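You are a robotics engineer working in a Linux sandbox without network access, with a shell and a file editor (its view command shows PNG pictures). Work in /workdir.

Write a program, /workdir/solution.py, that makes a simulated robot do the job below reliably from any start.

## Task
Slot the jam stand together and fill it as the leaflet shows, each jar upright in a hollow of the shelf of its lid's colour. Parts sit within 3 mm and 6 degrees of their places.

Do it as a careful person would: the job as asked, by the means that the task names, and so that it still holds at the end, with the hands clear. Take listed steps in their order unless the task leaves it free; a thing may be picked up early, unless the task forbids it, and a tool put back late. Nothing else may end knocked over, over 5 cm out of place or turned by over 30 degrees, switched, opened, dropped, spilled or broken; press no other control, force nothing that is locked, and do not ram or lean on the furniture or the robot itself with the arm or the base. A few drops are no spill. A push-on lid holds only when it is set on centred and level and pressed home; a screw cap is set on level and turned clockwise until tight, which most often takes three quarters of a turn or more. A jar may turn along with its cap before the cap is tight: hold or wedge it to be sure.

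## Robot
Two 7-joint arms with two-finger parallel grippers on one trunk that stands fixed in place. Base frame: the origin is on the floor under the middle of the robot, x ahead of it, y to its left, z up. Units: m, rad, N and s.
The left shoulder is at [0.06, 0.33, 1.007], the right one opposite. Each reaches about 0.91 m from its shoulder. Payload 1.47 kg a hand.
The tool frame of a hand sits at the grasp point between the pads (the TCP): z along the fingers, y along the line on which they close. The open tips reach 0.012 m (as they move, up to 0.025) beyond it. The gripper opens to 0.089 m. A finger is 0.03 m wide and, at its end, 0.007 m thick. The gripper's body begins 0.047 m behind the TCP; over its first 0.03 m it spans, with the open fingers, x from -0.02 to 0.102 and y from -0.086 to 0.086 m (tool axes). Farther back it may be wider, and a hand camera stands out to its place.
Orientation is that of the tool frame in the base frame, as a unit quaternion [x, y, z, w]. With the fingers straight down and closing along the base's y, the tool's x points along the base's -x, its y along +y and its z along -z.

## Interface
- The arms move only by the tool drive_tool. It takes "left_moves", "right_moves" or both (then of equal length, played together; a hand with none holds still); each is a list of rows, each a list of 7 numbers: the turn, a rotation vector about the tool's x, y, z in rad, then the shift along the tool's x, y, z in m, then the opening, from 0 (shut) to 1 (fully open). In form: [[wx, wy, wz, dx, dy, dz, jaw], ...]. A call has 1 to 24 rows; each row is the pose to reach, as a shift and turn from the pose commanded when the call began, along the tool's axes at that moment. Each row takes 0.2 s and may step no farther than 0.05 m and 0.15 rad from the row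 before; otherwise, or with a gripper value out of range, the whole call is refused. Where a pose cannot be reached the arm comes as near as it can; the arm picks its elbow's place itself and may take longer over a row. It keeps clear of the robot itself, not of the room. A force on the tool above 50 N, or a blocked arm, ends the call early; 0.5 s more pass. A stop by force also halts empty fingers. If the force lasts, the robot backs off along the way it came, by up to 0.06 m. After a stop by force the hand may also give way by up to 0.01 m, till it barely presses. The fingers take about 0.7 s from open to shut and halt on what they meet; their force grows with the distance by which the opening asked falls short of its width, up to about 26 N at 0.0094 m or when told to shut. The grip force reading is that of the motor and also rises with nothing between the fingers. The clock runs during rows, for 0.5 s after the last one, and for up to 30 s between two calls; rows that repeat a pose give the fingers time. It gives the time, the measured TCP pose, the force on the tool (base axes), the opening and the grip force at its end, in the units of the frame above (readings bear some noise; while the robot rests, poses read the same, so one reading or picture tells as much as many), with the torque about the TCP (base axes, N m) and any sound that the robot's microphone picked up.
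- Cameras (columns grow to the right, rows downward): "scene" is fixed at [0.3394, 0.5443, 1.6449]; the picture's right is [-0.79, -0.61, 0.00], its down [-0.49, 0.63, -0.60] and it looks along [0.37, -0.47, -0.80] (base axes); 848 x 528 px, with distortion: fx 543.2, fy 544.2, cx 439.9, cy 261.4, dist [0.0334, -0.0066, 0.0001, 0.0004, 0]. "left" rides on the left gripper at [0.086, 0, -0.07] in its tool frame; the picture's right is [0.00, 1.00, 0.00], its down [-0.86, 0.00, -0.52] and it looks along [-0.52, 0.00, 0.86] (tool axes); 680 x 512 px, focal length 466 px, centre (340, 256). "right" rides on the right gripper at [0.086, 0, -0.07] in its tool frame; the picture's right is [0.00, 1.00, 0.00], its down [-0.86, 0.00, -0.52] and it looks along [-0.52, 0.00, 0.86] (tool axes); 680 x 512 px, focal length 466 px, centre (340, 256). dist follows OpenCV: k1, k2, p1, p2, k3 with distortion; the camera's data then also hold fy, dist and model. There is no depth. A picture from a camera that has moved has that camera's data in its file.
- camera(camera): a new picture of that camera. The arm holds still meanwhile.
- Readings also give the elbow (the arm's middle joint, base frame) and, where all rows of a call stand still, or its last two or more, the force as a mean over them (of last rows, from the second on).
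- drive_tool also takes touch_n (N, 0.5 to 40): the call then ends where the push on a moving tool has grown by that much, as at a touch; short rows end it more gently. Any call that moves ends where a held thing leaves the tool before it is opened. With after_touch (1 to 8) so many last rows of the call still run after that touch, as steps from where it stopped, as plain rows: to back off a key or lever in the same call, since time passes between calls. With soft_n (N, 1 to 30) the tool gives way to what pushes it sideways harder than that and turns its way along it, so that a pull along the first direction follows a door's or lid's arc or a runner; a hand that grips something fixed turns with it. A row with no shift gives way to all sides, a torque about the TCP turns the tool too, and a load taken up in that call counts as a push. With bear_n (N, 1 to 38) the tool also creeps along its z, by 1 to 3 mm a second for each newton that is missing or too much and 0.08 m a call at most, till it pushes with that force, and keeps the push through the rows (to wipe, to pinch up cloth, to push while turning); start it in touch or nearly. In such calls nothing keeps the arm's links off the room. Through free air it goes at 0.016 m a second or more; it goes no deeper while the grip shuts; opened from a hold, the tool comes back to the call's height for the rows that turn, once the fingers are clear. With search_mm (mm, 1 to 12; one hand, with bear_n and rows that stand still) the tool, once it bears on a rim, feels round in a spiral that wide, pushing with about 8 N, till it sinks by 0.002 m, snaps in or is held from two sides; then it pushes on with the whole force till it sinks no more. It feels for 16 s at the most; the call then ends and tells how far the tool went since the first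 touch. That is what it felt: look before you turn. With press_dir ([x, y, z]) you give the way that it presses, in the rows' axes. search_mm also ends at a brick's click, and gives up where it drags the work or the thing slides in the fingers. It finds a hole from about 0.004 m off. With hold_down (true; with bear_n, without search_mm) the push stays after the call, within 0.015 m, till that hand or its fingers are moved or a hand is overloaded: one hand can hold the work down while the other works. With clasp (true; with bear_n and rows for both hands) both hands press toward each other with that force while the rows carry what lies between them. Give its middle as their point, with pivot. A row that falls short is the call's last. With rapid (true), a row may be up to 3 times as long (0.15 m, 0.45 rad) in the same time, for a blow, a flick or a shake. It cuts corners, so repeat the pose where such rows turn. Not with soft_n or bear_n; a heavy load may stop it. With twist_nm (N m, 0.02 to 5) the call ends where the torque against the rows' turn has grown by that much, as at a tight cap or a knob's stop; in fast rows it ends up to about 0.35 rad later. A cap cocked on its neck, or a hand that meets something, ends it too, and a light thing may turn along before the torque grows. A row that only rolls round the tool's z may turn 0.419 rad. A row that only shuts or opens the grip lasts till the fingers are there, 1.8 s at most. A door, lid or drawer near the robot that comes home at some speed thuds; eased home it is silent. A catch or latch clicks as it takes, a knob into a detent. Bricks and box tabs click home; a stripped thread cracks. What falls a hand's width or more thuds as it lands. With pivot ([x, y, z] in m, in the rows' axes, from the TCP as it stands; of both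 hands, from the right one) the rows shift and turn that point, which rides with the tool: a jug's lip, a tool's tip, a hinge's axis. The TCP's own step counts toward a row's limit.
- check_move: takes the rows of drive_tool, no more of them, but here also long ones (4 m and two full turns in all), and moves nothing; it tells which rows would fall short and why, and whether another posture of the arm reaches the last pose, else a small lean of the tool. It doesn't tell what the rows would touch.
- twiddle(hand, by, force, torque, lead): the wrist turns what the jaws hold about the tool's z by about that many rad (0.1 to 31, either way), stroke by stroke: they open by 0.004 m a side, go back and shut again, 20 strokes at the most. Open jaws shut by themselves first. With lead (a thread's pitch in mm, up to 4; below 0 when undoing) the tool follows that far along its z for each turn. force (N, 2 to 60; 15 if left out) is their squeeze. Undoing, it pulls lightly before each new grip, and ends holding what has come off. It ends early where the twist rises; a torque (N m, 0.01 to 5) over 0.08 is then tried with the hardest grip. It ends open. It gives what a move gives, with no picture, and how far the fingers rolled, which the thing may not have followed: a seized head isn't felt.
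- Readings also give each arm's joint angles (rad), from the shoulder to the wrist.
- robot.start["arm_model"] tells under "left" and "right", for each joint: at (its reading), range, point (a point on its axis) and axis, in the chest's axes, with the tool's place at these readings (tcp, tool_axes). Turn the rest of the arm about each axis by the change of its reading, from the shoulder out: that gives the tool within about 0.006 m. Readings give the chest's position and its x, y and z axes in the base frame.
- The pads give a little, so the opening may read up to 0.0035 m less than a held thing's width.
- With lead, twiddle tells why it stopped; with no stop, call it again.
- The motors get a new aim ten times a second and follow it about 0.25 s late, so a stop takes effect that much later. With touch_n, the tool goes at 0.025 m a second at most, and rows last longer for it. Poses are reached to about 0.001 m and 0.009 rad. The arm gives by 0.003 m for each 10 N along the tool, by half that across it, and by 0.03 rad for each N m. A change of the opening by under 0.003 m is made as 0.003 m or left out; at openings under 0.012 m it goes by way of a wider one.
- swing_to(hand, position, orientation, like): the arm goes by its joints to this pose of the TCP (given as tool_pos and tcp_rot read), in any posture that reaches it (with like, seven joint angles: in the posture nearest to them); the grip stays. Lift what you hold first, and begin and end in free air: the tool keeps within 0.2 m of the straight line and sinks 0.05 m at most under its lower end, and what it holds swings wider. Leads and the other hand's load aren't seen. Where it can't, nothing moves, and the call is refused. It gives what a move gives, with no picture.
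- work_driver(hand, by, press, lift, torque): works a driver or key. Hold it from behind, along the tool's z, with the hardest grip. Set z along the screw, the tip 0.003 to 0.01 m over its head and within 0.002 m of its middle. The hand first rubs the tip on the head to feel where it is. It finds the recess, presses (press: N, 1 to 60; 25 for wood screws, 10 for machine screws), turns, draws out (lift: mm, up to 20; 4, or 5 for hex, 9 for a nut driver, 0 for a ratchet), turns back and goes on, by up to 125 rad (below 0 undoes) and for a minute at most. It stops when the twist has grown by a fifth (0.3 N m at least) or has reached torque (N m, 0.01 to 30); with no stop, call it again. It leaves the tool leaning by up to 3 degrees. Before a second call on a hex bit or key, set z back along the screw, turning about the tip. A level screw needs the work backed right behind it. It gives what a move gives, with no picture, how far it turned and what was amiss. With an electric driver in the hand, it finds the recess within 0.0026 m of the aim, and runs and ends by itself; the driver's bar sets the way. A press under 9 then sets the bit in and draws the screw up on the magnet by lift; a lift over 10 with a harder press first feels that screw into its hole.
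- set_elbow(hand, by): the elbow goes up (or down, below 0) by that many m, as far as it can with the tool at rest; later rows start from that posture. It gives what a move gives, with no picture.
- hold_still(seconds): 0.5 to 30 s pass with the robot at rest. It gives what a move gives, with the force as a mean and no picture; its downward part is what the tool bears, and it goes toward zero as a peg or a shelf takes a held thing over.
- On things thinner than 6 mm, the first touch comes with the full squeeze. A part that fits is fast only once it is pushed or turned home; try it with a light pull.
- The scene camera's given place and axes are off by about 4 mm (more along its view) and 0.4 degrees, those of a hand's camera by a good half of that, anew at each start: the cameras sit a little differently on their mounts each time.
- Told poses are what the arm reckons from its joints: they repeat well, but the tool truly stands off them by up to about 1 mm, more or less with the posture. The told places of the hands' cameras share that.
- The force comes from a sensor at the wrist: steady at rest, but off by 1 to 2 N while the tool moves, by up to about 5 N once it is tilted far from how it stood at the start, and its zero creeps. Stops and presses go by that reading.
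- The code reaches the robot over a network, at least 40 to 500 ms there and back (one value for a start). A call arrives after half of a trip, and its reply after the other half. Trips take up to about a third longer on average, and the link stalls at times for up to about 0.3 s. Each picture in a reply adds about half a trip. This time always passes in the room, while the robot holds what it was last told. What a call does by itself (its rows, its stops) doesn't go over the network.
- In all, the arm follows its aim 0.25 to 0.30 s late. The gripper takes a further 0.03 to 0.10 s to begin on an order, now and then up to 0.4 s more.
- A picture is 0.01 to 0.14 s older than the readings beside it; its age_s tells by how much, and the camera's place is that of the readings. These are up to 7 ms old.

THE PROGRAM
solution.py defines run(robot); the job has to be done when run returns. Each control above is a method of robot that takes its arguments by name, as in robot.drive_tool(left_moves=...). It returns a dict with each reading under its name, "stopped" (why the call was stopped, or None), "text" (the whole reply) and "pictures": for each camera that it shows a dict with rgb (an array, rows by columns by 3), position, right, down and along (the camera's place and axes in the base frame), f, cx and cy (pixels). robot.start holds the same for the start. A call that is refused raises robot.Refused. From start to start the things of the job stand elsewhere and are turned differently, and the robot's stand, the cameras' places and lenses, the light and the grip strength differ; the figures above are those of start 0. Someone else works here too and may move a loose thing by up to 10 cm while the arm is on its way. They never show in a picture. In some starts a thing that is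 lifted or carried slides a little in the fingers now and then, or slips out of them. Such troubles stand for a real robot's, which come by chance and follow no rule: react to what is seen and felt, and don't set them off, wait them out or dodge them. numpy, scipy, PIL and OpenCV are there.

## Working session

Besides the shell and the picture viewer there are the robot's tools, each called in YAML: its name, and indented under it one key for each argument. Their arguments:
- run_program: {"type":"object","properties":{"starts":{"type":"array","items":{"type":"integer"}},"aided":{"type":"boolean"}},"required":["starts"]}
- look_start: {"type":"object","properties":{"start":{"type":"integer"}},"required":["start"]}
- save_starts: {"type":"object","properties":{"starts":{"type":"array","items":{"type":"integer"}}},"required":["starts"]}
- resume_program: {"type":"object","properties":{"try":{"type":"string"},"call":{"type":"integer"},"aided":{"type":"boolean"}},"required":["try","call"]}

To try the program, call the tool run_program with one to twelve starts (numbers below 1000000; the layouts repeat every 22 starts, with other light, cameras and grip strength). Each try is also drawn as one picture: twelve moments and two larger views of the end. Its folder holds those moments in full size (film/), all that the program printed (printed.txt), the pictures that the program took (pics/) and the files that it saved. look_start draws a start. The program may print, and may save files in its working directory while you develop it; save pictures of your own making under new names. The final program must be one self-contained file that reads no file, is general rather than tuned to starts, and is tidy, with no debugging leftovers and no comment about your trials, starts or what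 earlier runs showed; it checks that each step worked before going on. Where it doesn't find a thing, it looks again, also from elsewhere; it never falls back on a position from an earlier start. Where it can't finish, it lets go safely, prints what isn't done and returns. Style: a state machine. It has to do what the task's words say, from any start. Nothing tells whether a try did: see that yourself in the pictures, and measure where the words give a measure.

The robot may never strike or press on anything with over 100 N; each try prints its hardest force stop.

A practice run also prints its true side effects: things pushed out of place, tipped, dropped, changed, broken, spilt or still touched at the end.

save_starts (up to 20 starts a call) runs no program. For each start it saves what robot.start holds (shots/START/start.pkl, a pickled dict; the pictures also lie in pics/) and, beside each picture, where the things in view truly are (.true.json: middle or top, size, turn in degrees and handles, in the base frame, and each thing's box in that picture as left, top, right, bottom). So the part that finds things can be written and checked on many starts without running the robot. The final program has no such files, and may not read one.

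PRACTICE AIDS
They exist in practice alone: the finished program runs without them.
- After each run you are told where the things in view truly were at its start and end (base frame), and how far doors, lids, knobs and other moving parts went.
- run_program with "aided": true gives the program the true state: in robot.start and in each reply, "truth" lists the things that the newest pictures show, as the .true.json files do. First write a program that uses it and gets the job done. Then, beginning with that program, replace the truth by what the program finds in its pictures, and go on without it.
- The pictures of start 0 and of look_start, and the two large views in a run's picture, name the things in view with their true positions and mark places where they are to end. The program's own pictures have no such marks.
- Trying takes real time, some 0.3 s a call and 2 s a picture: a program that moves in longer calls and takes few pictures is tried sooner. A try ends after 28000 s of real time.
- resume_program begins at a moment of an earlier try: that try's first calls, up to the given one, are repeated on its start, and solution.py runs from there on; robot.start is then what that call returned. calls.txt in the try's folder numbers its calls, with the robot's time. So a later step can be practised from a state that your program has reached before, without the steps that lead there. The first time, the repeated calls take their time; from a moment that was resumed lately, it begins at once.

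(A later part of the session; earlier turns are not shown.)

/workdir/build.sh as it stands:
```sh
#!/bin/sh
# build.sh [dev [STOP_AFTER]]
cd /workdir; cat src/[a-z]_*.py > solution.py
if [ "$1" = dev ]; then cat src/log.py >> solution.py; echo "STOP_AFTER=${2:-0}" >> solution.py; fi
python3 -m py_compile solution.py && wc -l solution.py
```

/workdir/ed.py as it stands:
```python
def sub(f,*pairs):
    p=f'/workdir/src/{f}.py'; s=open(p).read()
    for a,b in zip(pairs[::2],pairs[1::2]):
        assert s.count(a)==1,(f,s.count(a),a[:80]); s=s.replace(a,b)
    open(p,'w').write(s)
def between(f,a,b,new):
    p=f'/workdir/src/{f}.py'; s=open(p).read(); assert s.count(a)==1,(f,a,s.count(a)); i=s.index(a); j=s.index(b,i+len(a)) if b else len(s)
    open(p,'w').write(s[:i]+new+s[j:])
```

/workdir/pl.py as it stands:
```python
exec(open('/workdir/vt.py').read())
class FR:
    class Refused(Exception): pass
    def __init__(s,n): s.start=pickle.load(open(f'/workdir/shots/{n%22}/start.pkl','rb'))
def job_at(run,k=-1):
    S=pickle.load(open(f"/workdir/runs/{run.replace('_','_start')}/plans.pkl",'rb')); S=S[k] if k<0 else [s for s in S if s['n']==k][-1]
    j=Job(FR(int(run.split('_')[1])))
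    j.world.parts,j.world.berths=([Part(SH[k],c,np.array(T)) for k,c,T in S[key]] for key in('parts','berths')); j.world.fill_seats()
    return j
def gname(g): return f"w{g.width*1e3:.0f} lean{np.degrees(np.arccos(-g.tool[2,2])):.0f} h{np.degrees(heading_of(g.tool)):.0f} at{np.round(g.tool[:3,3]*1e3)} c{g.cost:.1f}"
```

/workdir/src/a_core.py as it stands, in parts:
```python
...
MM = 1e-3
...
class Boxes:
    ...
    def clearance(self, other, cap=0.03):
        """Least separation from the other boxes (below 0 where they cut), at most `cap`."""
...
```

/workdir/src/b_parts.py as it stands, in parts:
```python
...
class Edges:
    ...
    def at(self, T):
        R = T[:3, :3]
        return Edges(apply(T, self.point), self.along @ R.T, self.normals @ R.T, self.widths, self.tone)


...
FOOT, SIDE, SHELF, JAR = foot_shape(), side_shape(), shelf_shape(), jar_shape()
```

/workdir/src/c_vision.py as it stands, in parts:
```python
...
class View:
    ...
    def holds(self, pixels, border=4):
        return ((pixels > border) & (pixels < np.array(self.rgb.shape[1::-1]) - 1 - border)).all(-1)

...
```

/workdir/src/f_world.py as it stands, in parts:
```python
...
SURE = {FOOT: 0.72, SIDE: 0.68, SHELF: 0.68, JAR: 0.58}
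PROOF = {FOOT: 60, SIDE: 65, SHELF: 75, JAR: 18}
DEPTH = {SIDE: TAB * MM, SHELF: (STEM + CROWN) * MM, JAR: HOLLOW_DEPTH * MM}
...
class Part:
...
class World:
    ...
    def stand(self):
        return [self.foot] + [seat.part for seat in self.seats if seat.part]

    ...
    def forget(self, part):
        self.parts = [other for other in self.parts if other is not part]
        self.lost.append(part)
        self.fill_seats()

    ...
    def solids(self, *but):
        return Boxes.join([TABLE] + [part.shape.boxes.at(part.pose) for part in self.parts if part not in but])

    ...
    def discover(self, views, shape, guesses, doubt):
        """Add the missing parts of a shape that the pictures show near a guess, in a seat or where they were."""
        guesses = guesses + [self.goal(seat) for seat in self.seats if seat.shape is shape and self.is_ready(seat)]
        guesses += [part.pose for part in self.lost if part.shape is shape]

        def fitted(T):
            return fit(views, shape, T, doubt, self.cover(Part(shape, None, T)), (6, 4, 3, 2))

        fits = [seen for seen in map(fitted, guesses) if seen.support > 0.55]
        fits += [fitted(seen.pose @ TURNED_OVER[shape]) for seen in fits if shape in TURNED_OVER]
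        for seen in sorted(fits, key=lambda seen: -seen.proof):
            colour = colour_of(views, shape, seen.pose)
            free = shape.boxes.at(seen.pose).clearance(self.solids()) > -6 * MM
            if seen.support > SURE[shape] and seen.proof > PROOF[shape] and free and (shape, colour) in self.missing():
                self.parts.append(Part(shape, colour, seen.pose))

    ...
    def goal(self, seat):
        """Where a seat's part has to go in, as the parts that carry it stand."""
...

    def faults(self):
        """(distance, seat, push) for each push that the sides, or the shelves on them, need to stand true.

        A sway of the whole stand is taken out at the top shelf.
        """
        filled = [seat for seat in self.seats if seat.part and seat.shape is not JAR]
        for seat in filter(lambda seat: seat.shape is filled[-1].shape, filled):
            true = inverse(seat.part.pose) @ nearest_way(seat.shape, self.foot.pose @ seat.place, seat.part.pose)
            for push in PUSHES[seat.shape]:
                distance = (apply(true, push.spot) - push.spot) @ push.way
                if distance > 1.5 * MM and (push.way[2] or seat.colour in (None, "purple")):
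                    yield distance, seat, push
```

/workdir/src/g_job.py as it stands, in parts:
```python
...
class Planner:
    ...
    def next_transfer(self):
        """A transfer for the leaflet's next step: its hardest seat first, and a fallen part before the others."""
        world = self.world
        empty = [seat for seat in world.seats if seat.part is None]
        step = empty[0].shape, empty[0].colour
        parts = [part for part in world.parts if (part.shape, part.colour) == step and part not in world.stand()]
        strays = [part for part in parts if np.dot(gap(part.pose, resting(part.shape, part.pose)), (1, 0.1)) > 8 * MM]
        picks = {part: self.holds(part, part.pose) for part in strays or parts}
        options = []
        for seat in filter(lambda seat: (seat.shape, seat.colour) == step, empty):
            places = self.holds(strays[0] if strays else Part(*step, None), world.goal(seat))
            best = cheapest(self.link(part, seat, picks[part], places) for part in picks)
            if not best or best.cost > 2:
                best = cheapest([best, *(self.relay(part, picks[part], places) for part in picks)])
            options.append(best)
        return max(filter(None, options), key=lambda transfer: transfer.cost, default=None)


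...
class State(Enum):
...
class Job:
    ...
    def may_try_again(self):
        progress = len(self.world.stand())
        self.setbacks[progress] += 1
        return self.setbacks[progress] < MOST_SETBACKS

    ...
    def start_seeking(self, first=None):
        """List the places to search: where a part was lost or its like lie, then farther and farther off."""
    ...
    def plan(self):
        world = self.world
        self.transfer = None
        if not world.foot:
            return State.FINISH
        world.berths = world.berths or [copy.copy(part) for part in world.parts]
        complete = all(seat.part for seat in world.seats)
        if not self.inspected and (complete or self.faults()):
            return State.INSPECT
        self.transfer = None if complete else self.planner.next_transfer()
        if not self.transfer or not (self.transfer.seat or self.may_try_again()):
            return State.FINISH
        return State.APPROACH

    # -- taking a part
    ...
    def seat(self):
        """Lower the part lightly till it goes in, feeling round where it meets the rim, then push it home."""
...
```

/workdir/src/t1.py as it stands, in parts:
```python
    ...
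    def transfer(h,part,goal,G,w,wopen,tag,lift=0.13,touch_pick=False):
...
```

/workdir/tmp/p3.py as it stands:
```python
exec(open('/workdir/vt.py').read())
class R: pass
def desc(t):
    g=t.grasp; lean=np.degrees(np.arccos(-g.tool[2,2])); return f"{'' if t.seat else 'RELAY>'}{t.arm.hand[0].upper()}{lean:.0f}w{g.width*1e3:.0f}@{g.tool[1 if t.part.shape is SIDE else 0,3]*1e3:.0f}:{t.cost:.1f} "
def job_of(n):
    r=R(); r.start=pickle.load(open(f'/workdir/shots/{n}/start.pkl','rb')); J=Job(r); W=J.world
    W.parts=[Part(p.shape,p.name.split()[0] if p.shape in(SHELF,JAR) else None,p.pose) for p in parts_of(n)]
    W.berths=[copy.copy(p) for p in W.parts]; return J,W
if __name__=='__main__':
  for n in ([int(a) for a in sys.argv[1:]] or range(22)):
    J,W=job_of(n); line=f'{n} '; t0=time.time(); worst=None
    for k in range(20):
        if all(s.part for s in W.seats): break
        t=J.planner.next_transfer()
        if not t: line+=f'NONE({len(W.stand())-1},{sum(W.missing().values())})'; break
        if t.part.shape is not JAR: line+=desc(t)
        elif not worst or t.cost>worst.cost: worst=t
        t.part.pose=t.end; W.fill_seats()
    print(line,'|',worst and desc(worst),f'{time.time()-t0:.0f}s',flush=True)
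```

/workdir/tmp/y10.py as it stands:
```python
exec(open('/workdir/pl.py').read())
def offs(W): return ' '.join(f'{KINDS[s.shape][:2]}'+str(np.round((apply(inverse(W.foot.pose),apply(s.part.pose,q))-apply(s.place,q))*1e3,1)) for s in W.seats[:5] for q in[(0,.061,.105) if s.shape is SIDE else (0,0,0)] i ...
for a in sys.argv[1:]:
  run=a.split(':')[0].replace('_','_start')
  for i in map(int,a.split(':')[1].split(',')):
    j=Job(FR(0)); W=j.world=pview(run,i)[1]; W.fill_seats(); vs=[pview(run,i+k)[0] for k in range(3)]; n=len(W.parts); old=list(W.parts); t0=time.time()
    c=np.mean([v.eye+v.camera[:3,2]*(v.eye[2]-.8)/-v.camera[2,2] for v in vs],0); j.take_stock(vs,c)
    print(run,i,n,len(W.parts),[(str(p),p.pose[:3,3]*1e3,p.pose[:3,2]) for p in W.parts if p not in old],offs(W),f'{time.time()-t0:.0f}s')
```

```bash
cd /workdir && python3 - <<'E'
from ed import *
sub('src/f_world.py',"SHELF: 75, JAR: 18}","SHELF: 75, JAR: 10}",
"""            free = shape.boxes.at(seen.pose).clearance(self.solids()) > -6 * MM
""","""            free = shape.boxes.at(seen.pose).clearance(self.solids(shape is SIDE and self.foot)) > -6 * MM
""")
E
OMP_NUM_THREADS=1 python3 tmp/y10.py 014_8:16 & OMP_NUM_THREADS=1 timeout 560 python3 tmp/p3.py > tmp/o2.txt; wait; cat tmp/o2.txt; cat src/log.py
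```

```text
014_start8 16 14 14 []  29s
0 R60w9@-74:3.6 R45w9@-4:0.7 L30w58@-2:0.6 L30w10@-2:2.5 L45w10@-7:2.9  | R10w38@-2:1.0  7s
1 R30w9@27:0.7 R15w9@4:0.5 L0w58@0:0.4 L30w79@0:0.8 R30w79@0:0.7  | R10w38@-2:0.9  10s
2 R0w9@35:0.8 R15w9@4:0.5 R0w58@0:0.4 R30w79@0:0.8 R0w16@0:0.8  | R10w38@-2:1.1  10s
3 R30w9@27:0.7 R15w9@4:0.5 L20w58@-3:0.5 L30w79@0:0.7 L30w79@0:0.7  | R10w38@-2:0.8  7s
4 R15w9@31:0.7 R15w9@4:0.5 L0w58@0:0.4 L30w79@0:0.7 L30w79@0:0.7  | R10w38@-2:0.9  9s
5 R30w22@-0:1.5 L15w9@4:0.5 L30w58@-2:0.6 L45w79@-0:1.0 L45w79@0:0.8  | R10w38@-2:0.9  7s
6 L30w9@27:0.7 L15w9@4:0.5 L20w58@-3:0.5 L30w79@0:0.7 L30w79@0:0.7  | R10w38@-2:0.9  8s
7 R30w9@27:0.7 L15w9@4:0.5 L0w58@0:0.5 L30w79@0:0.7 L30w79@0:0.7  | R10w38@-2:0.9  8s
8 L30w22@0:1.5 R15w9@4:0.5 L0w58@0:0.4 L30w79@-0:0.7 L20w79@0:0.8  | R10w38@-2:0.9  7s
9 L30w9@-33:0.9 L15w9@4:0.5 L45w79@0:0.8 L30w79@0:0.7 L30w79@0:0.7  | R30w38@-6:1.4  5s
10 R30w9@27:0.7 R15w9@4:0.5 R30w58@-2:0.6 RELAY>L20w58@-3:1.9 R30w79@0:1.0 RELAY>L20w58@-3:1.9 R45w79@0:1.0  | R10w38@-2:0.8  7s
11 L30w9@27:0.7 R15w9@4:0.5 R20w58@-3:0.5 RELAY>L0w58@0:1.6 R30w79@0:0.7 R30w79@0:0.8  | R10w38@-2:0.9  8s
12 R30w9@27:0.8 R15w9@4:0.5 L0w58@0:0.4 L30w79@-0:0.7 L20w79@0:0.8  | R10w38@-2:0.9  8s
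13 L30w9@27:0.7 L15w9@4:0.5 L20w58@-3:0.5 L30w79@0:0.7 L30w79@0:0.7  | R10w38@-2:1.0  7s
14 R15w9@31:0.7 L15w9@4:0.5 R30w58@-2:0.5 L30w79@0:0.7 L30w79@0:0.7  | R10w38@-2:0.9  8s
15 R15w9@31:0.7 R15w9@4:0.5 R20w58@-3:0.4 RELAY>L45w58@-62:2.8 R30w79@0:0.7 R30w79@0:0.8  | R10w38@-2:0.9  7s
16 L30w9@27:0.7 L15w9@4:0.5 L20w58@3:0.4 L30w79@-0:0.7 L30w79@0:0.7  | R10w38@-2:0.9  8s
17 R30w9@27:0.7 R15w9@4:0.5 L20w58@-3:0.5 L30w79@0:0.7 L30w79@0:0.7  | R10w38@-2:0.9  8s
18 R15w9@31:0.7 R15w9@4:0.5 R20w58@-3:0.4 RELAY>L45w58@-33:2.2 R30w79@0:0.7 R30w79@-0:0.9  | R10w38@-2:0.9  7s
19 L30w9@27:0.7 R15w9@4:0.5 L20w58@-3:0.5 L30w79@0:0.7 L30w79@0:0.7  | R10w38@-2:0.9  8s
20 R30w9@27:0.7 R15w9@4:0.5 R30w79@0:0.7 RELAY>L0w58@0:1.6 R30w79@0:0.7 L45w79@0:0.8  | R10w38@-2:0.9  6s
21 R30w9@27:0.7 L15w9@4:0.5 R30w58@-31:0.7 L30w79@0:0.7 L30w79@0:0.7  | R10w38@-2:0.9  7s

# ======== dev logging
import pickle,sys,time,traceback,resource
np.set_printoptions(precision=1,suppress=True,linewidth=200)
_L=open('log.txt','w'); _P=[]; _J=[None]; _T=[0]; _S=[]
def L(*a): _print(*a,file=_L); _L.flush()
_print=print
def print(*a): _print(f'#{_J[0].robot.n}',*a); L('!!',*a)
def _v(a,k=1e3): return '['+' '.join(f'{x*k:.1f}' for x in a)+']'
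class Spy:
    def __init__(s,r): s.r=r; s.start=r.start; s.Refused=r.Refused; s.n=0; s.last=r.start
    def __getattr__(s,name):
        def call(**k):
            s.n+=1
            try: r=getattr(s.r,name)(**k)
            except s.r.Refused as e: L(f'  #{s.n} REFUSED',name,str(e)[:200]); raise
            _T[0]=r.get('clock',_T[0])
            if name=='camera':
                c=k['camera']; p=dict(r['pictures'][c]); p['rgb']=cv2.imencode('.jpg',np.asarray(p['rgb']),[cv2.IMWRITE_JPEG_QUALITY,92,cv2.IMWRITE_JPEG_SAMPLING_FACTOR,cv2.IMWRITE_JPEG_SAMPLING_FACTOR_444])[1]
                j=_J[0]; a=j.arms.get(c)
                _P.append(dict(n=s.n,cam=c,pic=p,truth=r.get('truth'),mount=a and a.mount,tool=a and a.pose,width=a and a.width,state=getattr(j,'_state',''),
                   parts=[(KINDS[q.shape],q.colour,q.pose.copy(),q.held) for q in j.world.parts],fits=[]))
                L(f'  #{s.n} pic {len(_P)-1} {c}')
            else:
                s.last=r; x=[l for l in r['text'].split('\n') if 'heard' in l or 'thud' in l]
                if x: L(f'  #{s.n} SOUND',x)
            return r
        return call
def _wrap(cls,name,after):
    f=getattr(cls,name)
    def g(self,*a,**k):
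        return after(f,self,*a,**k)
    setattr(cls,name,g)
def _drive(f,self,wp,*a,**k):
    try: return f(self,wp,*a,**k)
    finally:
      if wp:
        e=self.pose[:3,3]-wp[-1][:3,3]; t=_J[0].transfer; h=''; last=self.robot.last
        if t and t.in_hand is not None and getattr(_J[0],'_state','') in('seat','release'): h=' home'+_v(self.pose[:3,3]-(t.end@inverse(t.in_hand))[:3,3])
        L(f'  #{self.robot.n} t{_T[0]:.0f} {self.hand[0]} n{len(wp)} {"T%g"%k["touch_n"] if "touch_n" in k else ""} at{_v(self.pose[:3,3])}{h or " err"+_v(e)} F{_v(last[self.hand+"_force"],1)} w{self.width*1e3:.1f}',(last['stopped'] or '').split(':')[-1][:42],_v(self.joints,1) if len(wp)>8 else '')
_wrap(Arm,'drive',_drive)
def _swing(f,self,T,like):
    p=self.pose; q=np.array(self.joints); r=f(self,T,like); L(f'  #{self.robot.n} t{_T[0]:.0f} {self.hand[0]} swing by{_v(self.pose[:3,3]-p[:3,3])} dq{abs(self.joints-q).max():.1f} off{abs(np.array(like)-self.joints).max():.1f}',self.robot.last['stopped'] or ''); return r
_wrap(Arm,'swing',_swing)
_refit=refit
def refit(view,shape,guess,*a,**k):
    r=_refit(view,shape,guess,*a,**k)
    if getattr(_J[0],'_state','')!='survey':
        L(f'     fit {KINDS.get(shape,"stand")} n{r.count} s{r.support:.2f} d{_v(twist_of(inverse(guess)@r.pose))}')
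        for p in _P[-len(view):]: p['fits'].append((KINDS.get(shape,'foot'),guess,r.pose))
    return r
def _discover(f,self,views,*a):
    n=len(self.parts); f(self,views,*a)
    for p in self.parts[n:]:
        if _J[0]._state!='survey': L(f'     found {p} at{_v(p.pose[:3,3])} z{_v(p.pose[:3,2],100)}')
        for q in _P[-len(views):]: q['fits'].append((KINDS[p.shape],p.pose,p.pose))
_wrap(World,'discover',_discover)
def _forget(f,self,p): L('     forget',p,_v(p.pose[:3,3])); f(self,p)
_wrap(World,'forget',_forget)
def _state(name):
    def after(f,self):
        self._state=name; L(f'{name.upper()} #{self.robot.n} t{_T[0]:.0f}'); W=self.world
        if name=='plan': _S.append(dict(n=self.robot.n,parts=[(KINDS[q.shape],q.colour,q.pose.tolist()) for q in W.parts],berths=[(KINDS[q.shape],q.colour,q.pose.tolist()) for q in W.berths],mounts={h:a.mount.tolist() for h,a in self.arms.items()}))
        if name=='press': print('press',[(f'{d*1e3:.1f}',str(s.part),int(p.way@(1,2,3))) for d,s,p in self.faults()])
        if name=='plan' and STOP_AFTER and len(W.stand())>STOP_AFTER and not self.faults(): return State.FINISH
        r=f(self); t=self.transfer
        if name=='survey':
            L('  mounts',[_v(twist_of(a.mount)) for a in self.arms.values()])
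            if W.missing(): print('missing',[(KINDS[a],b) for a,b in W.missing().elements()])
        if name=='plan' and t and r is State.APPROACH:
            L(f'  == {t.part} {t.arm.hand} cost {t.cost:.1f} lean {np.degrees(np.arccos(-t.grasp.tool[2,2])):.0f} at{_v(t.grasp.tool[:3,3])} w{t.grasp.width*1e3:.0f} from{_v(t.start[:3,3])} to{_v(t.end[:3,3])}','' if t.seat else 'RELAY')
        if name in('check','inspect'):
            L('  off',' '.join(f'{KINDS[s.shape][:2]}'+_v(apply(inverse(W.foot.pose),apply(s.part.pose,q))-apply(s.place,q)) for s in W.seats for q in[(0,.061,.108) if s.shape is SIDE else (0,0,0)] if s.part and (name=='inspect' or s.part is t.part)))
        return r
    _wrap(Job,name,after)
for _s in State:
    if _s is not State.END: _state(_s.name.lower())
STOP_AFTER=0; RESUME=None
def run(robot):
    spy=Spy(robot); j=_J[0]=Job(spy); j.robot=spy
    try:
        if RESUME:
            SH={v:k for k,v in KINDS.items()}
            j.world.parts,j.world.berths=([Part(SH[k],c,np.array(T)) for k,c,T in RESUME[key]] for key in('parts','berths')); j.world.fill_seats()
            for h,a in j.arms.items(): a.mount=np.array(RESUME['mounts'][h]); a.calibrated=True; a.settle()
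        j.run(); [j.robot.camera(camera=c) for c in ('scene',)]
    except Exception: traceback.print_exc(file=sys.stdout); traceback.print_exc(file=_L)
    print('t',_T[0],'MB',resource.getrusage(0).ru_maxrss//1024); pickle.dump(_P[:260],open('pics.pkl','wb')); pickle.dump(_S,open('plans.pkl','wb')); _L.close()Traceback (most recent call last):
  File "<stdin>", line 2, in <module>
  File "/workdir/ed.py", line 2, in sub
    p=f'/workdir/src/{f}.py'; s=open(p).read()
                                ~~~~^^^
FileNotFoundError: [Errno 2] No such file or directory: '/workdir/src/src/f_world.py.py'
```

```bash
cd /workdir && cat ed.py && python3 - <<'E'
from ed import *
sub('f_world',"SHELF: 75, JAR: 18}","SHELF: 75, JAR: 10}",
"""            free = shape.boxes.at(seen.pose).clearance(self.solids()) > -6 * MM
""","""            free = shape.boxes.at(seen.pose).clearance(self.solids(shape is SIDE and self.foot)) > -6 * MM
""")
E
OMP_NUM_THREADS=1 python3 tmp/y10.py 014_8:16
```

```text
def sub(f,*pairs):
    p=f'/workdir/src/{f}.py'; s=open(p).read()
    for a,b in zip(pairs[::2],pairs[1::2]):
        assert s.count(a)==1,(f,s.count(a),a[:80]); s=s.replace(a,b)
    open(p,'w').write(s)
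def between(f,a,b,new):
    p=f'/workdir/src/{f}.py'; s=open(p).read(); assert s.count(a)==1,(f,a,s.count(a)); i=s.index(a); j=s.index(b,i+len(a)) if b else len(s)
    open(p,'w').write(s[:i]+new+s[j:])
014_start8 16 14 15 [('side', array([739.33, -17.81, 770.06]), array([0., 0., 1.]))] si[ 0.7 -0.6 -0.1] 28s
```

```bash
cd /workdir && python3 - <<'E'
from ed import *
sub('g_job',"""        empty = [seat for seat in world.seats if seat.part is None]
        step = empty[0].shape, empty[0].colour
        parts = [part for part in world.parts if (part.shape, part.colour) == step and part not in world.stand()]
""","""        seats, parts = world.next_step()
""","""        for seat in filter(lambda seat: (seat.shape, seat.colour) == step, empty):
            places = self.holds(strays[0] if strays else Part(*step, None), world.goal(seat))
""","""        for seat in seats:
            places = self.holds(strays[0] if strays else Part(seat.shape, seat.colour, None), world.goal(seat))
""","""        self.transfer = None if complete else self.planner.next_transfer()
        if not self.transfer or not (self.transfer.seat or self.may_try_again()):
            return State.FINISH
        return State.APPROACH
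""","""        if complete:
            return State.FINISH
        self.transfer = self.planner.next_transfer()
        if not (self.transfer and self.transfer.seat or self.may_try_again()):
            return State.FINISH
        if self.transfer:
            return State.APPROACH
        for part in world.next_step()[1]:
            world.forget(part)
        return self.start_seeking()
""")
sub('f_world',"""    def faults(self):
""","""    def next_step(self):
        \"\"\"The empty seats of the leaflet's first unfinished step, and the loose parts for them.\"\"\"
        empty = [seat for seat in self.seats if seat.part is None]
        loose = [part for part in self.parts if part not in self.stand()]
        return [[thing for thing in things if (thing.shape, thing.colour) == (empty[0].shape, empty[0].colour)]
                for things in (empty, loose)]

    def faults(self):
""")
E
./build.sh dev && cp -r src old/src_015
```

```text
1848 solution.py
```

run_program:
  starts: [4,6,9,11,12,16,18,20]
  aided: true

```text
start 4: the program ran to its end; ended at 747 s after 455 calls; force stops 0; side effects: none; picture: runs/015_start4/film.png
truly, at the start (base frame, m): slate foot middle [0.564, -0.044, 0.76], turned -78.0 degrees; stepped side middle [0.533, 0.168, 0.815], turned -87.0 degrees; stepped side middle [0.536, 0.123, 0.815], turned -87.0 degrees; red jar shelf middle [0.523, 0.335, 0.768], turned 3.0 degrees; red jam jar middle [0.503, -0.236, 0.776], turned -85.0 degrees; red jam jar middle [0.566, -0.347, 0.776], turned -125.0 degrees; red jam jar middle [0.615, -0.284, 0.776], turned -165.0 degrees; orange jar shelf middle [0.518, 0.423, 0.768], turned 3.0 degrees; orange jam jar middle [0.508, -0.294, 0.776], turned -45.0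 degrees; orange jam jar middle [0.556, -0.231, 0.776], turned -85.0 degrees; orange jam jar middle [0.62, -0.342, 0.776], turned -125.0 degrees; purple jar shelf middle [0.529, 0.248, 0.768], turned 3.0 degrees; purple jam jar middle [0.513, -0.351, 0.776], turned -5.0 degrees; purple jam jar middle [0.561, -0.289, 0.776], turned -45.0 degrees; purple jam jar middle [0.61, -0.227, 0.776], turned -85.0 degrees; ribbed parts board middle [0.526, 0.286, 0.759], turned -87.0 degrees
truly, at the end (base frame, m): slate foot middle [0.564, -0.044, 0.76], turned -78.0 degrees; stepped side middle [0.544, 0.05, 0.816], turned -78.0 degrees; stepped side middle [0.585, -0.138, 0.816], turned -78.0 degrees; red jar shelf middle [0.505, -0.057, 0.811], turned -78.0 degrees; red jam jar middle [0.516, -0.113, 0.831], turned -178.0 degrees; red jam jar middle [0.504, -0.057, 0.831], turned 36.0 degrees; red jam jar middle [0.493, 0.0, 0.831], turned -3.0 degrees; orange jar shelf middle [0.565, -0.044, 0.839], turned 102.0 degrees; orange jam jar middle [0.578, -0.1, 0.859], turned 72.0 degrees; orange jam jar middle [0.565, -0.044, 0.859], turned -117.0 degrees; orange jam jar middle [0.552, 0.013, 0.859], turned 172.0 degrees; purple jar shelf middle [0.624, -0.031, 0.868], turned -78.0 degrees; purple jam jar middle [0.612, 0.026, 0.888], turned 22.0 degrees; purple jam jar middle [0.636, -0.088, 0.887], turned -3.0 degrees; purple jam jar middle [0.625, -0.031, 0.888], turned 77.0 degrees
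#454 The stand is built and filled.
#455 t 747.3 MB 462

start 6: the program ran to its end; ended at 878 s after 490 calls; force stops 0; side effects: none; picture: runs/015_start6/film.png
truly, at the start (base frame, m): slate foot middle [0.6, -0.012, 0.76], turned -170.0 degrees; stepped side middle [0.566, 0.207, 0.815], turned -84.0 degrees; stepped side middle [0.571, 0.162, 0.815], turned -84.0 degrees; red jar shelf middle [0.548, 0.374, 0.768], turned 6.0 degrees; red jam jar middle [0.57, -0.19, 0.776], turned -87.0 degrees; red jam jar middle [0.629, -0.303, 0.776], turned -127.0 degrees; red jam jar middle [0.68, -0.243, 0.776], turned -167.0 degrees; orange jar shelf middle [0.539, 0.462, 0.768], turned 6.0 degrees; orange jam jar middle [0.573, -0.248, 0.776], turned -47.0 degrees; orange jam jar middle [0.624, -0.188, 0.776], turned -87.0 degrees; orange jam jar middle [0.683, -0.301, 0.776], turned -127.0 degrees; purple jar shelf middle [0.557, 0.287, 0.768], turned 6.0 degrees; purple jam jar middle [0.575, -0.306, 0.776], turned -7.0 degrees; purple jam jar middle [0.627, -0.245, 0.776], turned -47.0 degrees; purple jam jar middle [0.678, -0.185, 0.776], turned -87.0 degrees; rimmed jar board middle [0.627, -0.245, 0.756], turned -87.0 degrees
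truly, at the end (base frame, m): slate foot middle [0.6, -0.012, 0.76], turned -170.0 degrees; stepped side middle [0.506, -0.029, 0.817], turned -170.0 degrees; stepped side middle [0.695, 0.005, 0.816], turned -170.0 degrees; red jar shelf middle [0.59, 0.049, 0.811], turned -170.0 degrees; red jam jar middle [0.647, 0.058, 0.832], turned -180.0 degrees; red jam jar middle [0.532, 0.039, 0.831], turned 178.0 degrees; red jam jar middle [0.59, 0.049, 0.831], turned 158.0 degrees; orange jar shelf middle [0.601, -0.012, 0.839], turned 11.0 degrees; orange jam jar middle [0.602, -0.012, 0.859], turned -53.0 degrees; orange jam jar middle [0.658, -0.001, 0.859], turned -1.0 degrees; orange jam jar middle [0.544, -0.022, 0.859], turned 78.0 degrees; purple jar shelf middle [0.612, -0.072, 0.867], turned 10.0 degrees; purple jam jar middle [0.612, -0.072, 0.887], turned -24.0 degrees; purple jam jar middle [0.555, -0.081, 0.887], turned 173.0 degrees; purple jam jar middle [0.669, -0.062, 0.887], turned -33.0 degrees
#314 CARRY: the part left the fingers
#387 APPROACH: the red jar is not where it was
#489 The stand is built and filled.
#490 t 877.7 MB 460

start 9: the program ran to its end; ended at 955 s after 478 calls; force stops 0; side effects: none; picture: runs/015_start9/film.png
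truly, at the start (base frame, m): slate foot middle [0.726, -0.036, 0.76], turned -95.0 degrees; stepped side middle [0.725, 0.186, 0.815], turned -86.0 degrees; stepped side middle [0.728, 0.141, 0.815], turned -86.0 degrees; red jar shelf middle [0.713, 0.353, 0.768], turned 4.0 degrees; red jam jar middle [0.613, -0.231, 0.776], turned -83.0 degrees; red jam jar middle [0.681, -0.339, 0.776], turned -123.0 degrees; red jam jar middle [0.728, -0.275, 0.776], turned -163.0 degrees; orange jar shelf middle [0.707, 0.441, 0.768], turned 4.0 degrees; orange jam jar middle [0.621, -0.289, 0.776], turned -43.0 degrees; orange jam jar middle [0.667, -0.224, 0.776], turned -83.0 degrees; orange jam jar middle [0.735, -0.333, 0.776], turned -123.0 degrees; purple jar shelf middle [0.719, 0.266, 0.768], turned 4.0 degrees; purple jam jar middle [0.628, -0.346, 0.776], turned -3.0 degrees; purple jam jar middle [0.674, -0.282, 0.776], turned -43.0 degrees; purple jam jar middle [0.721, -0.218, 0.776], turned -83.0 degrees; rimmed jar board middle [0.674, -0.282, 0.756], turned -83.0 degrees
truly, at the end (base frame, m): slate foot middle [0.726, -0.036, 0.76], turned -95.0 degrees; stepped side middle [0.719, -0.132, 0.817], turned -95.0 degrees; stepped side middle [0.734, 0.059, 0.816], turned -94.0 degrees; red jar shelf middle [0.665, -0.031, 0.811], turned -95.0 degrees; red jam jar middle [0.665, -0.031, 0.831], turned -133.0 degrees; red jam jar middle [0.67, 0.026, 0.831], turned -97.0 degrees; red jam jar middle [0.661, -0.089, 0.831], turned -156.0 degrees; orange jar shelf middle [0.726, -0.036, 0.839], turned 86.0 degrees; orange jam jar middle [0.726, -0.036, 0.859], turned 103.0 degrees; orange jam jar middle [0.73, 0.021, 0.859], turned -87.0 degrees; orange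 jam jar middle [0.722, -0.094, 0.859], turned -144.0 degrees; purple jar shelf middle [0.787, -0.041, 0.867], turned 86.0 degrees; purple jam jar middle [0.791, 0.017, 0.887], turned -22.0 degrees; purple jam jar middle [0.783, -0.099, 0.887], turned 118.0 degrees; purple jam jar middle [0.787, -0.04, 0.887], turned -42.0 degrees
#189 press [('2.4', 'purple shelf', -1)]
#477 The stand is built and filled.
#478 t 954.1 MB 460

start 11: the program ran to its end; ended at 1150 s after 565 calls; force stops 0; side effects: none; picture: runs/015_start11/film.png
truly, at the start (base frame, m): slate foot middle [0.565, -0.257, 0.76], turned 155.0 degrees; stepped side middle [0.658, -0.04, 0.815], turned -94.0 degrees; stepped side middle [0.655, -0.085, 0.815], turned -94.0 degrees; red jar shelf middle [0.67, 0.128, 0.768], turned -4.0 degrees; red jam jar middle [0.473, -0.424, 0.776], turned -102.0 degrees; red jam jar middle [0.502, -0.549, 0.776], turned -142.0 degrees; red jam jar middle [0.566, -0.503, 0.776], turned 178.0 degrees; orange jar shelf middle [0.677, 0.215, 0.768], turned -4.0 degrees; orange jam jar middle [0.461, -0.481, 0.776], turned -62.0 degrees; orange jam jar middle [0.525, -0.435, 0.776], turned -102.0 degrees; orange jam jar middle [0.555, -0.56, 0.776], turned -142.0 degrees; purple jar shelf middle [0.664, 0.04, 0.768], turned -4.0 degrees; purple jam jar middle [0.449, -0.538, 0.776], turned -22.0 degrees; purple jam jar middle [0.514, -0.492, 0.776], turned -62.0 degrees; purple jam jar middle [0.578, -0.446, 0.776], turned -102.0 degrees; rimmed jar board middle [0.514, -0.492, 0.756], turned -102.0 degrees
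truly, at the end (base frame, m): slate foot middle [0.565, -0.257, 0.76], turned 156.0 degrees; stepped side middle [0.652, -0.297, 0.817], turned 155.0 degrees; stepped side middle [0.477, -0.218, 0.816], turned 156.0 degrees; red jar shelf middle [0.59, -0.202, 0.811], turned 155.0 degrees; red jam jar middle [0.643, -0.227, 0.831], turned -111.0 degrees; red jam jar middle [0.537, -0.178, 0.831], turned 14.0 degrees; red jam jar middle [0.59, -0.202, 0.831], turned -160.0 degrees; orange jar shelf middle [0.565, -0.257, 0.839], turned 155.0 degrees; orange jam jar middle [0.513, -0.232, 0.859], turned 93.0 degrees; orange jam jar middle [0.566, -0.258, 0.859], turned 9.0 degrees; orange jam jar middle [0.618, -0.281, 0.859], turned -77.0 degrees; purple jar shelf middle [0.539, -0.313, 0.867], turned -24.0 degrees; purple jam jar middle [0.592, -0.337, 0.887], turned -76.0 degrees; purple jam jar middle [0.487, -0.289, 0.887], turned -11.0 degrees; purple jam jar middle [0.54, -0.313, 0.887], turned 114.0 degrees; rimmed jar board middle [0.514, -0.492, 0.756], turned -102.0 degrees
#71 press [('3.7', 'side', -3)]
#137 press [('6.8', 'side', 1)]
#253 press [('1.8', 'purple shelf', 1)]
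#491 GRASP: the fingers did not close on the red jar
#564 The stand is built and filled.
#565 t 1149.1 MB 453

start 12: the program ran to its end; ended at 890 s after 495 calls; force stops 0; side effects: none; picture: runs/015_start12/film.png
truly, at the start (base frame, m): slate foot middle [0.609, -0.032, 0.76], turned 8.0 degrees; stepped side middle [0.578, 0.172, 0.815], turned -87.0 degrees; stepped side middle [0.58, 0.127, 0.815], turned -87.0 degrees; red jar shelf middle [0.568, 0.34, 0.768], turned 3.0 degrees; red jam jar middle [0.543, -0.23, 0.776], turned -94.0 degrees; red jam jar middle [0.589, -0.35, 0.776], turned -134.0 degrees; red jam jar middle [0.647, -0.296, 0.776], turned -174.0 degrees; orange jar shelf middle [0.563, 0.427, 0.768], turned 3.0 degrees; orange jam jar middle [0.539, -0.288, 0.776], turned -54.0 degrees; orange jam jar middle [0.597, -0.234, 0.776], turned -94.0 degrees; orange jam jar middle [0.642, -0.354, 0.776], turned -134.0 degrees; purple jar shelf middle [0.573, 0.252, 0.768], turned 3.0 degrees; purple jam jar middle [0.535, -0.346, 0.776], turned -14.0 degrees; purple jam jar middle [0.593, -0.292, 0.776], turned -54.0 degrees; purple jam jar middle [0.651, -0.238, 0.776], turned -94.0 degrees; ribbed parts board middle [0.571, 0.29, 0.759], turned -87.0 degrees
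truly, at the end (base frame, m): slate foot middle [0.609, -0.032, 0.76], turned 8.0 degrees; stepped side middle [0.705, -0.019, 0.816], turned 8.0 degrees; stepped side middle [0.515, -0.045, 0.817], turned 8.0 degrees; red jar shelf middle [0.618, -0.092, 0.811], turned 8.0 degrees; red jam jar middle [0.562, -0.1, 0.831], turned -162.0 degrees; red jam jar middle [0.676, -0.084, 0.831], turned 149.0 degrees; orange jar shelf middle [0.61, -0.032, 0.839], turned 8.0 degrees; orange jam jar middle [0.668, -0.024, 0.859], turned -90.0 degrees; orange jam jar middle [0.611, -0.032, 0.859], turned -164.0 degrees; orange jam jar middle [0.553, -0.039, 0.859], turned -141.0 degrees; purple jar shelf middle [0.602, 0.029, 0.867], turned 8.0 degrees; purple jam jar middle [0.545, 0.022, 0.887], turned 29.0 degrees; purple jam jar middle [0.602, 0.029, 0.887], turned 154.0 degrees
#173 press [('1.6', 'purple shelf', -1)]
#212 CARRY: the part left the fingers
#494 The stand is built and filled.
#495 t 889.6 MB 462

start 16: the program ran to its end; ended at 739 s after 441 calls; force stops 0; side effects: none; picture: runs/015_start16/film.png
truly, at the start (base frame, m): slate foot middle [0.601, -0.061, 0.76], turned -84.0 degrees; stepped side middle [0.637, 0.159, 0.815], turned -85.0 degrees; stepped side middle [0.641, 0.114, 0.815], turned -85.0 degrees; red jar shelf middle [0.623, 0.326, 0.768], turned 5.0 degrees; red jam jar middle [0.567, -0.257, 0.776], turned -86.0 degrees; red jam jar middle [0.628, -0.369, 0.776], turned -126.0 degrees; red jam jar middle [0.678, -0.307, 0.776], turned -166.0 degrees; orange jar shelf middle [0.615, 0.414, 0.768], turned 5.0 degrees; orange jam jar middle [0.57, -0.315, 0.776], turned -46.0 degrees; orange jam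 jar middle [0.62, -0.253, 0.776], turned -86.0 degrees; orange jam jar middle [0.682, -0.365, 0.776], turned -126.0 degrees; purple jar shelf middle [0.63, 0.239, 0.768], turned 5.0 degrees; purple jam jar middle [0.574, -0.372, 0.776], turned -6.0 degrees; purple jam jar middle [0.624, -0.311, 0.776], turned -46.0 degrees; purple jam jar middle [0.674, -0.25, 0.776], turned -86.0 degrees; ribbed parts board middle [0.627, 0.277, 0.759], turned -85.0 degrees
truly, at the end (base frame, m): slate foot middle [0.601, -0.061, 0.76], turned -84.0 degrees; stepped side middle [0.591, 0.034, 0.817], turned -84.0 degrees; stepped side middle [0.61, -0.157, 0.817], turned -84.0 degrees; red jar shelf middle [0.54, -0.068, 0.811], turned -84.0 degrees; red jam jar middle [0.534, -0.009, 0.831], turned 55.0 degrees; red jam jar middle [0.541, -0.068, 0.831], turned -150.0 degrees; red jam jar middle [0.547, -0.125, 0.831], turned -163.0 degrees; orange jar shelf middle [0.601, -0.061, 0.839], turned 96.0 degrees; orange jam jar middle [0.607, -0.119, 0.859], turned -145.0 degrees; orange jam jar middle [0.601, -0.061, 0.859], turned -126.0 degrees; orange jam jar middle [0.595, -0.003, 0.859], turned 164.0 degrees; purple jar shelf middle [0.662, -0.056, 0.867], turned -84.0 degrees; purple jam jar middle [0.656, 0.002, 0.887], turned 19.0 degrees; purple jam jar middle [0.662, -0.056, 0.887], turned 154.0 degrees; purple jam jar middle [0.668, -0.114, 0.887], turned 70.0 degrees
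#440 The stand is built and filled.
#441 t 738.5 MB 463

start 18: the program ran to its end; ended at 793 s after 453 calls; force stops 0; side effects: none; picture: runs/015_start18/film.png
truly, at the start (base frame, m): slate foot middle [0.547, -0.414, 0.76], turned -124.0 degrees; stepped side middle [0.718, -0.242, 0.815], turned -116.0 degrees; stepped side middle [0.698, -0.282, 0.815], turned -116.0 degrees; red jar shelf middle [0.792, -0.091, 0.768], turned -26.0 degrees; red jam jar middle [0.419, -0.539, 0.776], turned -121.0 degrees; red jam jar middle [0.405, -0.667, 0.776], turned -161.0 degrees; red jam jar middle [0.481, -0.645, 0.776], turned 159.0 degrees; orange jar shelf middle [0.83, -0.012, 0.768], turned -26.0 degrees; orange jam jar middle [0.389, -0.589, 0.776], turned -81.0 degrees; orange jam jar middle [0.466, -0.568, 0.776], turned -121.0 degrees; orange jam jar middle [0.451, -0.695, 0.776], turned -161.0 degrees; purple jar shelf middle [0.753, -0.17, 0.768], turned -26.0 degrees; purple jam jar middle [0.359, -0.638, 0.776], turned -41.0 degrees; purple jam jar middle [0.435, -0.617, 0.776], turned -81.0 degrees; purple jam jar middle [0.512, -0.596, 0.776], turned -121.0 degrees; rimmed jar board middle [0.435, -0.617, 0.756], turned -121.0 degrees
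truly, at the end (base frame, m): slate foot middle [0.547, -0.414, 0.76], turned -124.0 degrees; stepped side middle [0.601, -0.335, 0.816], turned -124.0 degrees; stepped side middle [0.493, -0.493, 0.816], turned -124.0 degrees; red jar shelf middle [0.497, -0.38, 0.811], turned -124.0 degrees; red jam jar middle [0.53, -0.332, 0.831], turned 85.0 degrees; red jam jar middle [0.497, -0.379, 0.831], turned 179.0 degrees; red jam jar middle [0.464, -0.427, 0.831], turned 49.0 degrees; orange jar shelf middle [0.547, -0.414, 0.839], turned -125.0 degrees; orange jam jar middle [0.548, -0.414, 0.859], turned 169.0 degrees; orange jam jar middle [0.581, -0.366, 0.859], turned -156.0 degrees; orange jam jar middle [0.513, -0.462, 0.859], turned -46.0 degrees; purple jar shelf middle [0.598, -0.448, 0.867], turned -124.0 degrees; purple jam jar middle [0.566, -0.496, 0.887], turned -46.0 degrees; purple jam jar middle [0.598, -0.448, 0.887], turned 139.0 degrees; purple jam jar middle [0.63, -0.4, 0.887], turned 10.0 degrees; rimmed jar board middle [0.435, -0.617, 0.756], turned -121.0 degrees
#452 The stand is built and filled.
#453 t 793.1 MB 461

start 20: the program ran to its end; ended at 883 s after 487 calls; force stops 0; side effects: none; picture: runs/015_start20/film.png
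truly, at the start (base frame, m): slate foot middle [0.7, -0.216, 0.76], turned -89.0 degrees; stepped side middle [0.647, 0.01, 0.815], turned -100.0 degrees; stepped side middle [0.639, -0.034, 0.815], turned -100.0 degrees; red jar shelf middle [0.676, 0.176, 0.768], turned -10.0 degrees; red jam jar middle [0.597, -0.391, 0.776], turned -95.0 degrees; red jam jar middle [0.64, -0.511, 0.776], turned -135.0 degrees; red jam jar middle [0.699, -0.458, 0.776], turned -175.0 degrees; orange jar shelf middle [0.691, 0.262, 0.768], turned -10.0 degrees; orange jam jar middle [0.591, -0.449, 0.776], turned -55.0 degrees; orange jam jar middle [0.65, -0.396, 0.776], turned -95.0 degrees; orange jam jar middle [0.694, -0.516, 0.776], turned -135.0 degrees; purple jar shelf middle [0.661, 0.089, 0.768], turned -10.0 degrees; purple jam jar middle [0.586, -0.507, 0.776], turned -15.0 degrees; purple jam jar middle [0.645, -0.454, 0.776], turned -55.0 degrees; purple jam jar middle [0.704, -0.401, 0.776], turned -95.0 degrees; ribbed parts board middle [0.668, 0.126, 0.759], turned -100.0 degrees
truly, at the end (base frame, m): slate foot middle [0.7, -0.216, 0.76], turned -89.0 degrees; stepped side middle [0.702, -0.312, 0.816], turned -89.0 degrees; stepped side middle [0.698, -0.12, 0.817], turned -89.0 degrees; red jar shelf middle [0.639, -0.218, 0.811], turned -89.0 degrees; red jam jar middle [0.638, -0.16, 0.831], turned 56.0 degrees; red jam jar middle [0.64, -0.218, 0.831], turned -147.0 degrees; red jam jar middle [0.641, -0.275, 0.831], turned -159.0 degrees; orange jar shelf middle [0.7, -0.216, 0.839], turned -89.0 degrees; orange jam jar middle [0.699, -0.158, 0.859], turned 21.0 degrees; orange jam jar middle [0.702, -0.274, 0.859], turned -109.0 degrees;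 orange jam jar middle [0.7, -0.216, 0.859], turned -74.0 degrees; purple jar shelf middle [0.761, -0.215, 0.868], turned -89.0 degrees; purple jam jar middle [0.76, -0.157, 0.888], turned -28.0 degrees; purple jam jar middle [0.763, -0.273, 0.887], turned 36.0 degrees; purple jam jar middle [0.761, -0.216, 0.888], turned 0.0 degrees
#33 missing [('jar', 'purple')]
#114 SEAT: the part left the fingers
#310 APPROACH: the orange jar is not where it was
#486 The stand is built and filled.
#487 t 883.0 MB 458
```

```bash
cd /workdir; cat score.py | head -40; for s in 4 6 9 11 12 16 18 20; do python3 score.py 015_start$s; done; cat lg.sh
```

```text
import sys,glob,pickle,numpy as np
SY={'purple':61,'orange':0,'red':-61}; SZ={'purple':93,'orange':65,'red':37}
for f in sorted(glob.glob(f'runs/{sys.argv[1]}_*/pics.pkl'),key=lambda f:int(f.split('start')[1].split('/')[0].split('_')[0])):
    P=pickle.load(open(f,'rb')); T=[]
    for p in P[::-1][:4]:
        for t in p['truth'] or []:
            if not any(u['name']==t['name'] and np.linalg.norm(np.subtract(u['centre'],t['centre']))<.01 for u in T): T.append(t)
    F=[t for t in T if 'foot' in t['name']]
    if not F: print(f,'no foot'); continue
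    F=F[0]; a=np.radians(F['yaw']); R=np.array([[np.cos(a),-np.sin(a),0],[np.sin(a),np.cos(a),0],[0,0,1]]); out=[]
    for t in T:
        n=t['name']; c=(np.subtract(t['centre'],F['centre'])@R)*1e3-(0,0,10); k=n.split()[0]
        G=[(x,0,46.5) for x in(-96,96)] if 'side' in n else [(0,SY[k],SZ[k]+4)] if 'shelf' in n else [(x,SY[k],SZ[k]+24) for x in(-58,0,58)] if 'jam jar' in n else None
        if G: e=min((c-g for g in G),key=np.linalg.norm); out.append((np.linalg.norm(e),n,e))
    out.sort(key=lambda o:-o[0]); print(f[5:-9],len(out),' | '.join(f'{n} {d:.1f} {np.round(e,1)}' for d,n,e in out[:2]))
#!/bin/sh
# lg.sh 013_7 from to
awk -v a=$2 -v b=$3 '{if(match($0,/#[0-9]+/))n=substr($0,RSTART+1,RLENGTH-1)+0} n>=a&&n<=b' runs/$(echo $1|sed 's/_/_start/')/log.txt | grep -v "swing by.*dq0.0" | sed 's/the force on the tool changed by as much.*/TOUCH/' | cut -c1-170
```

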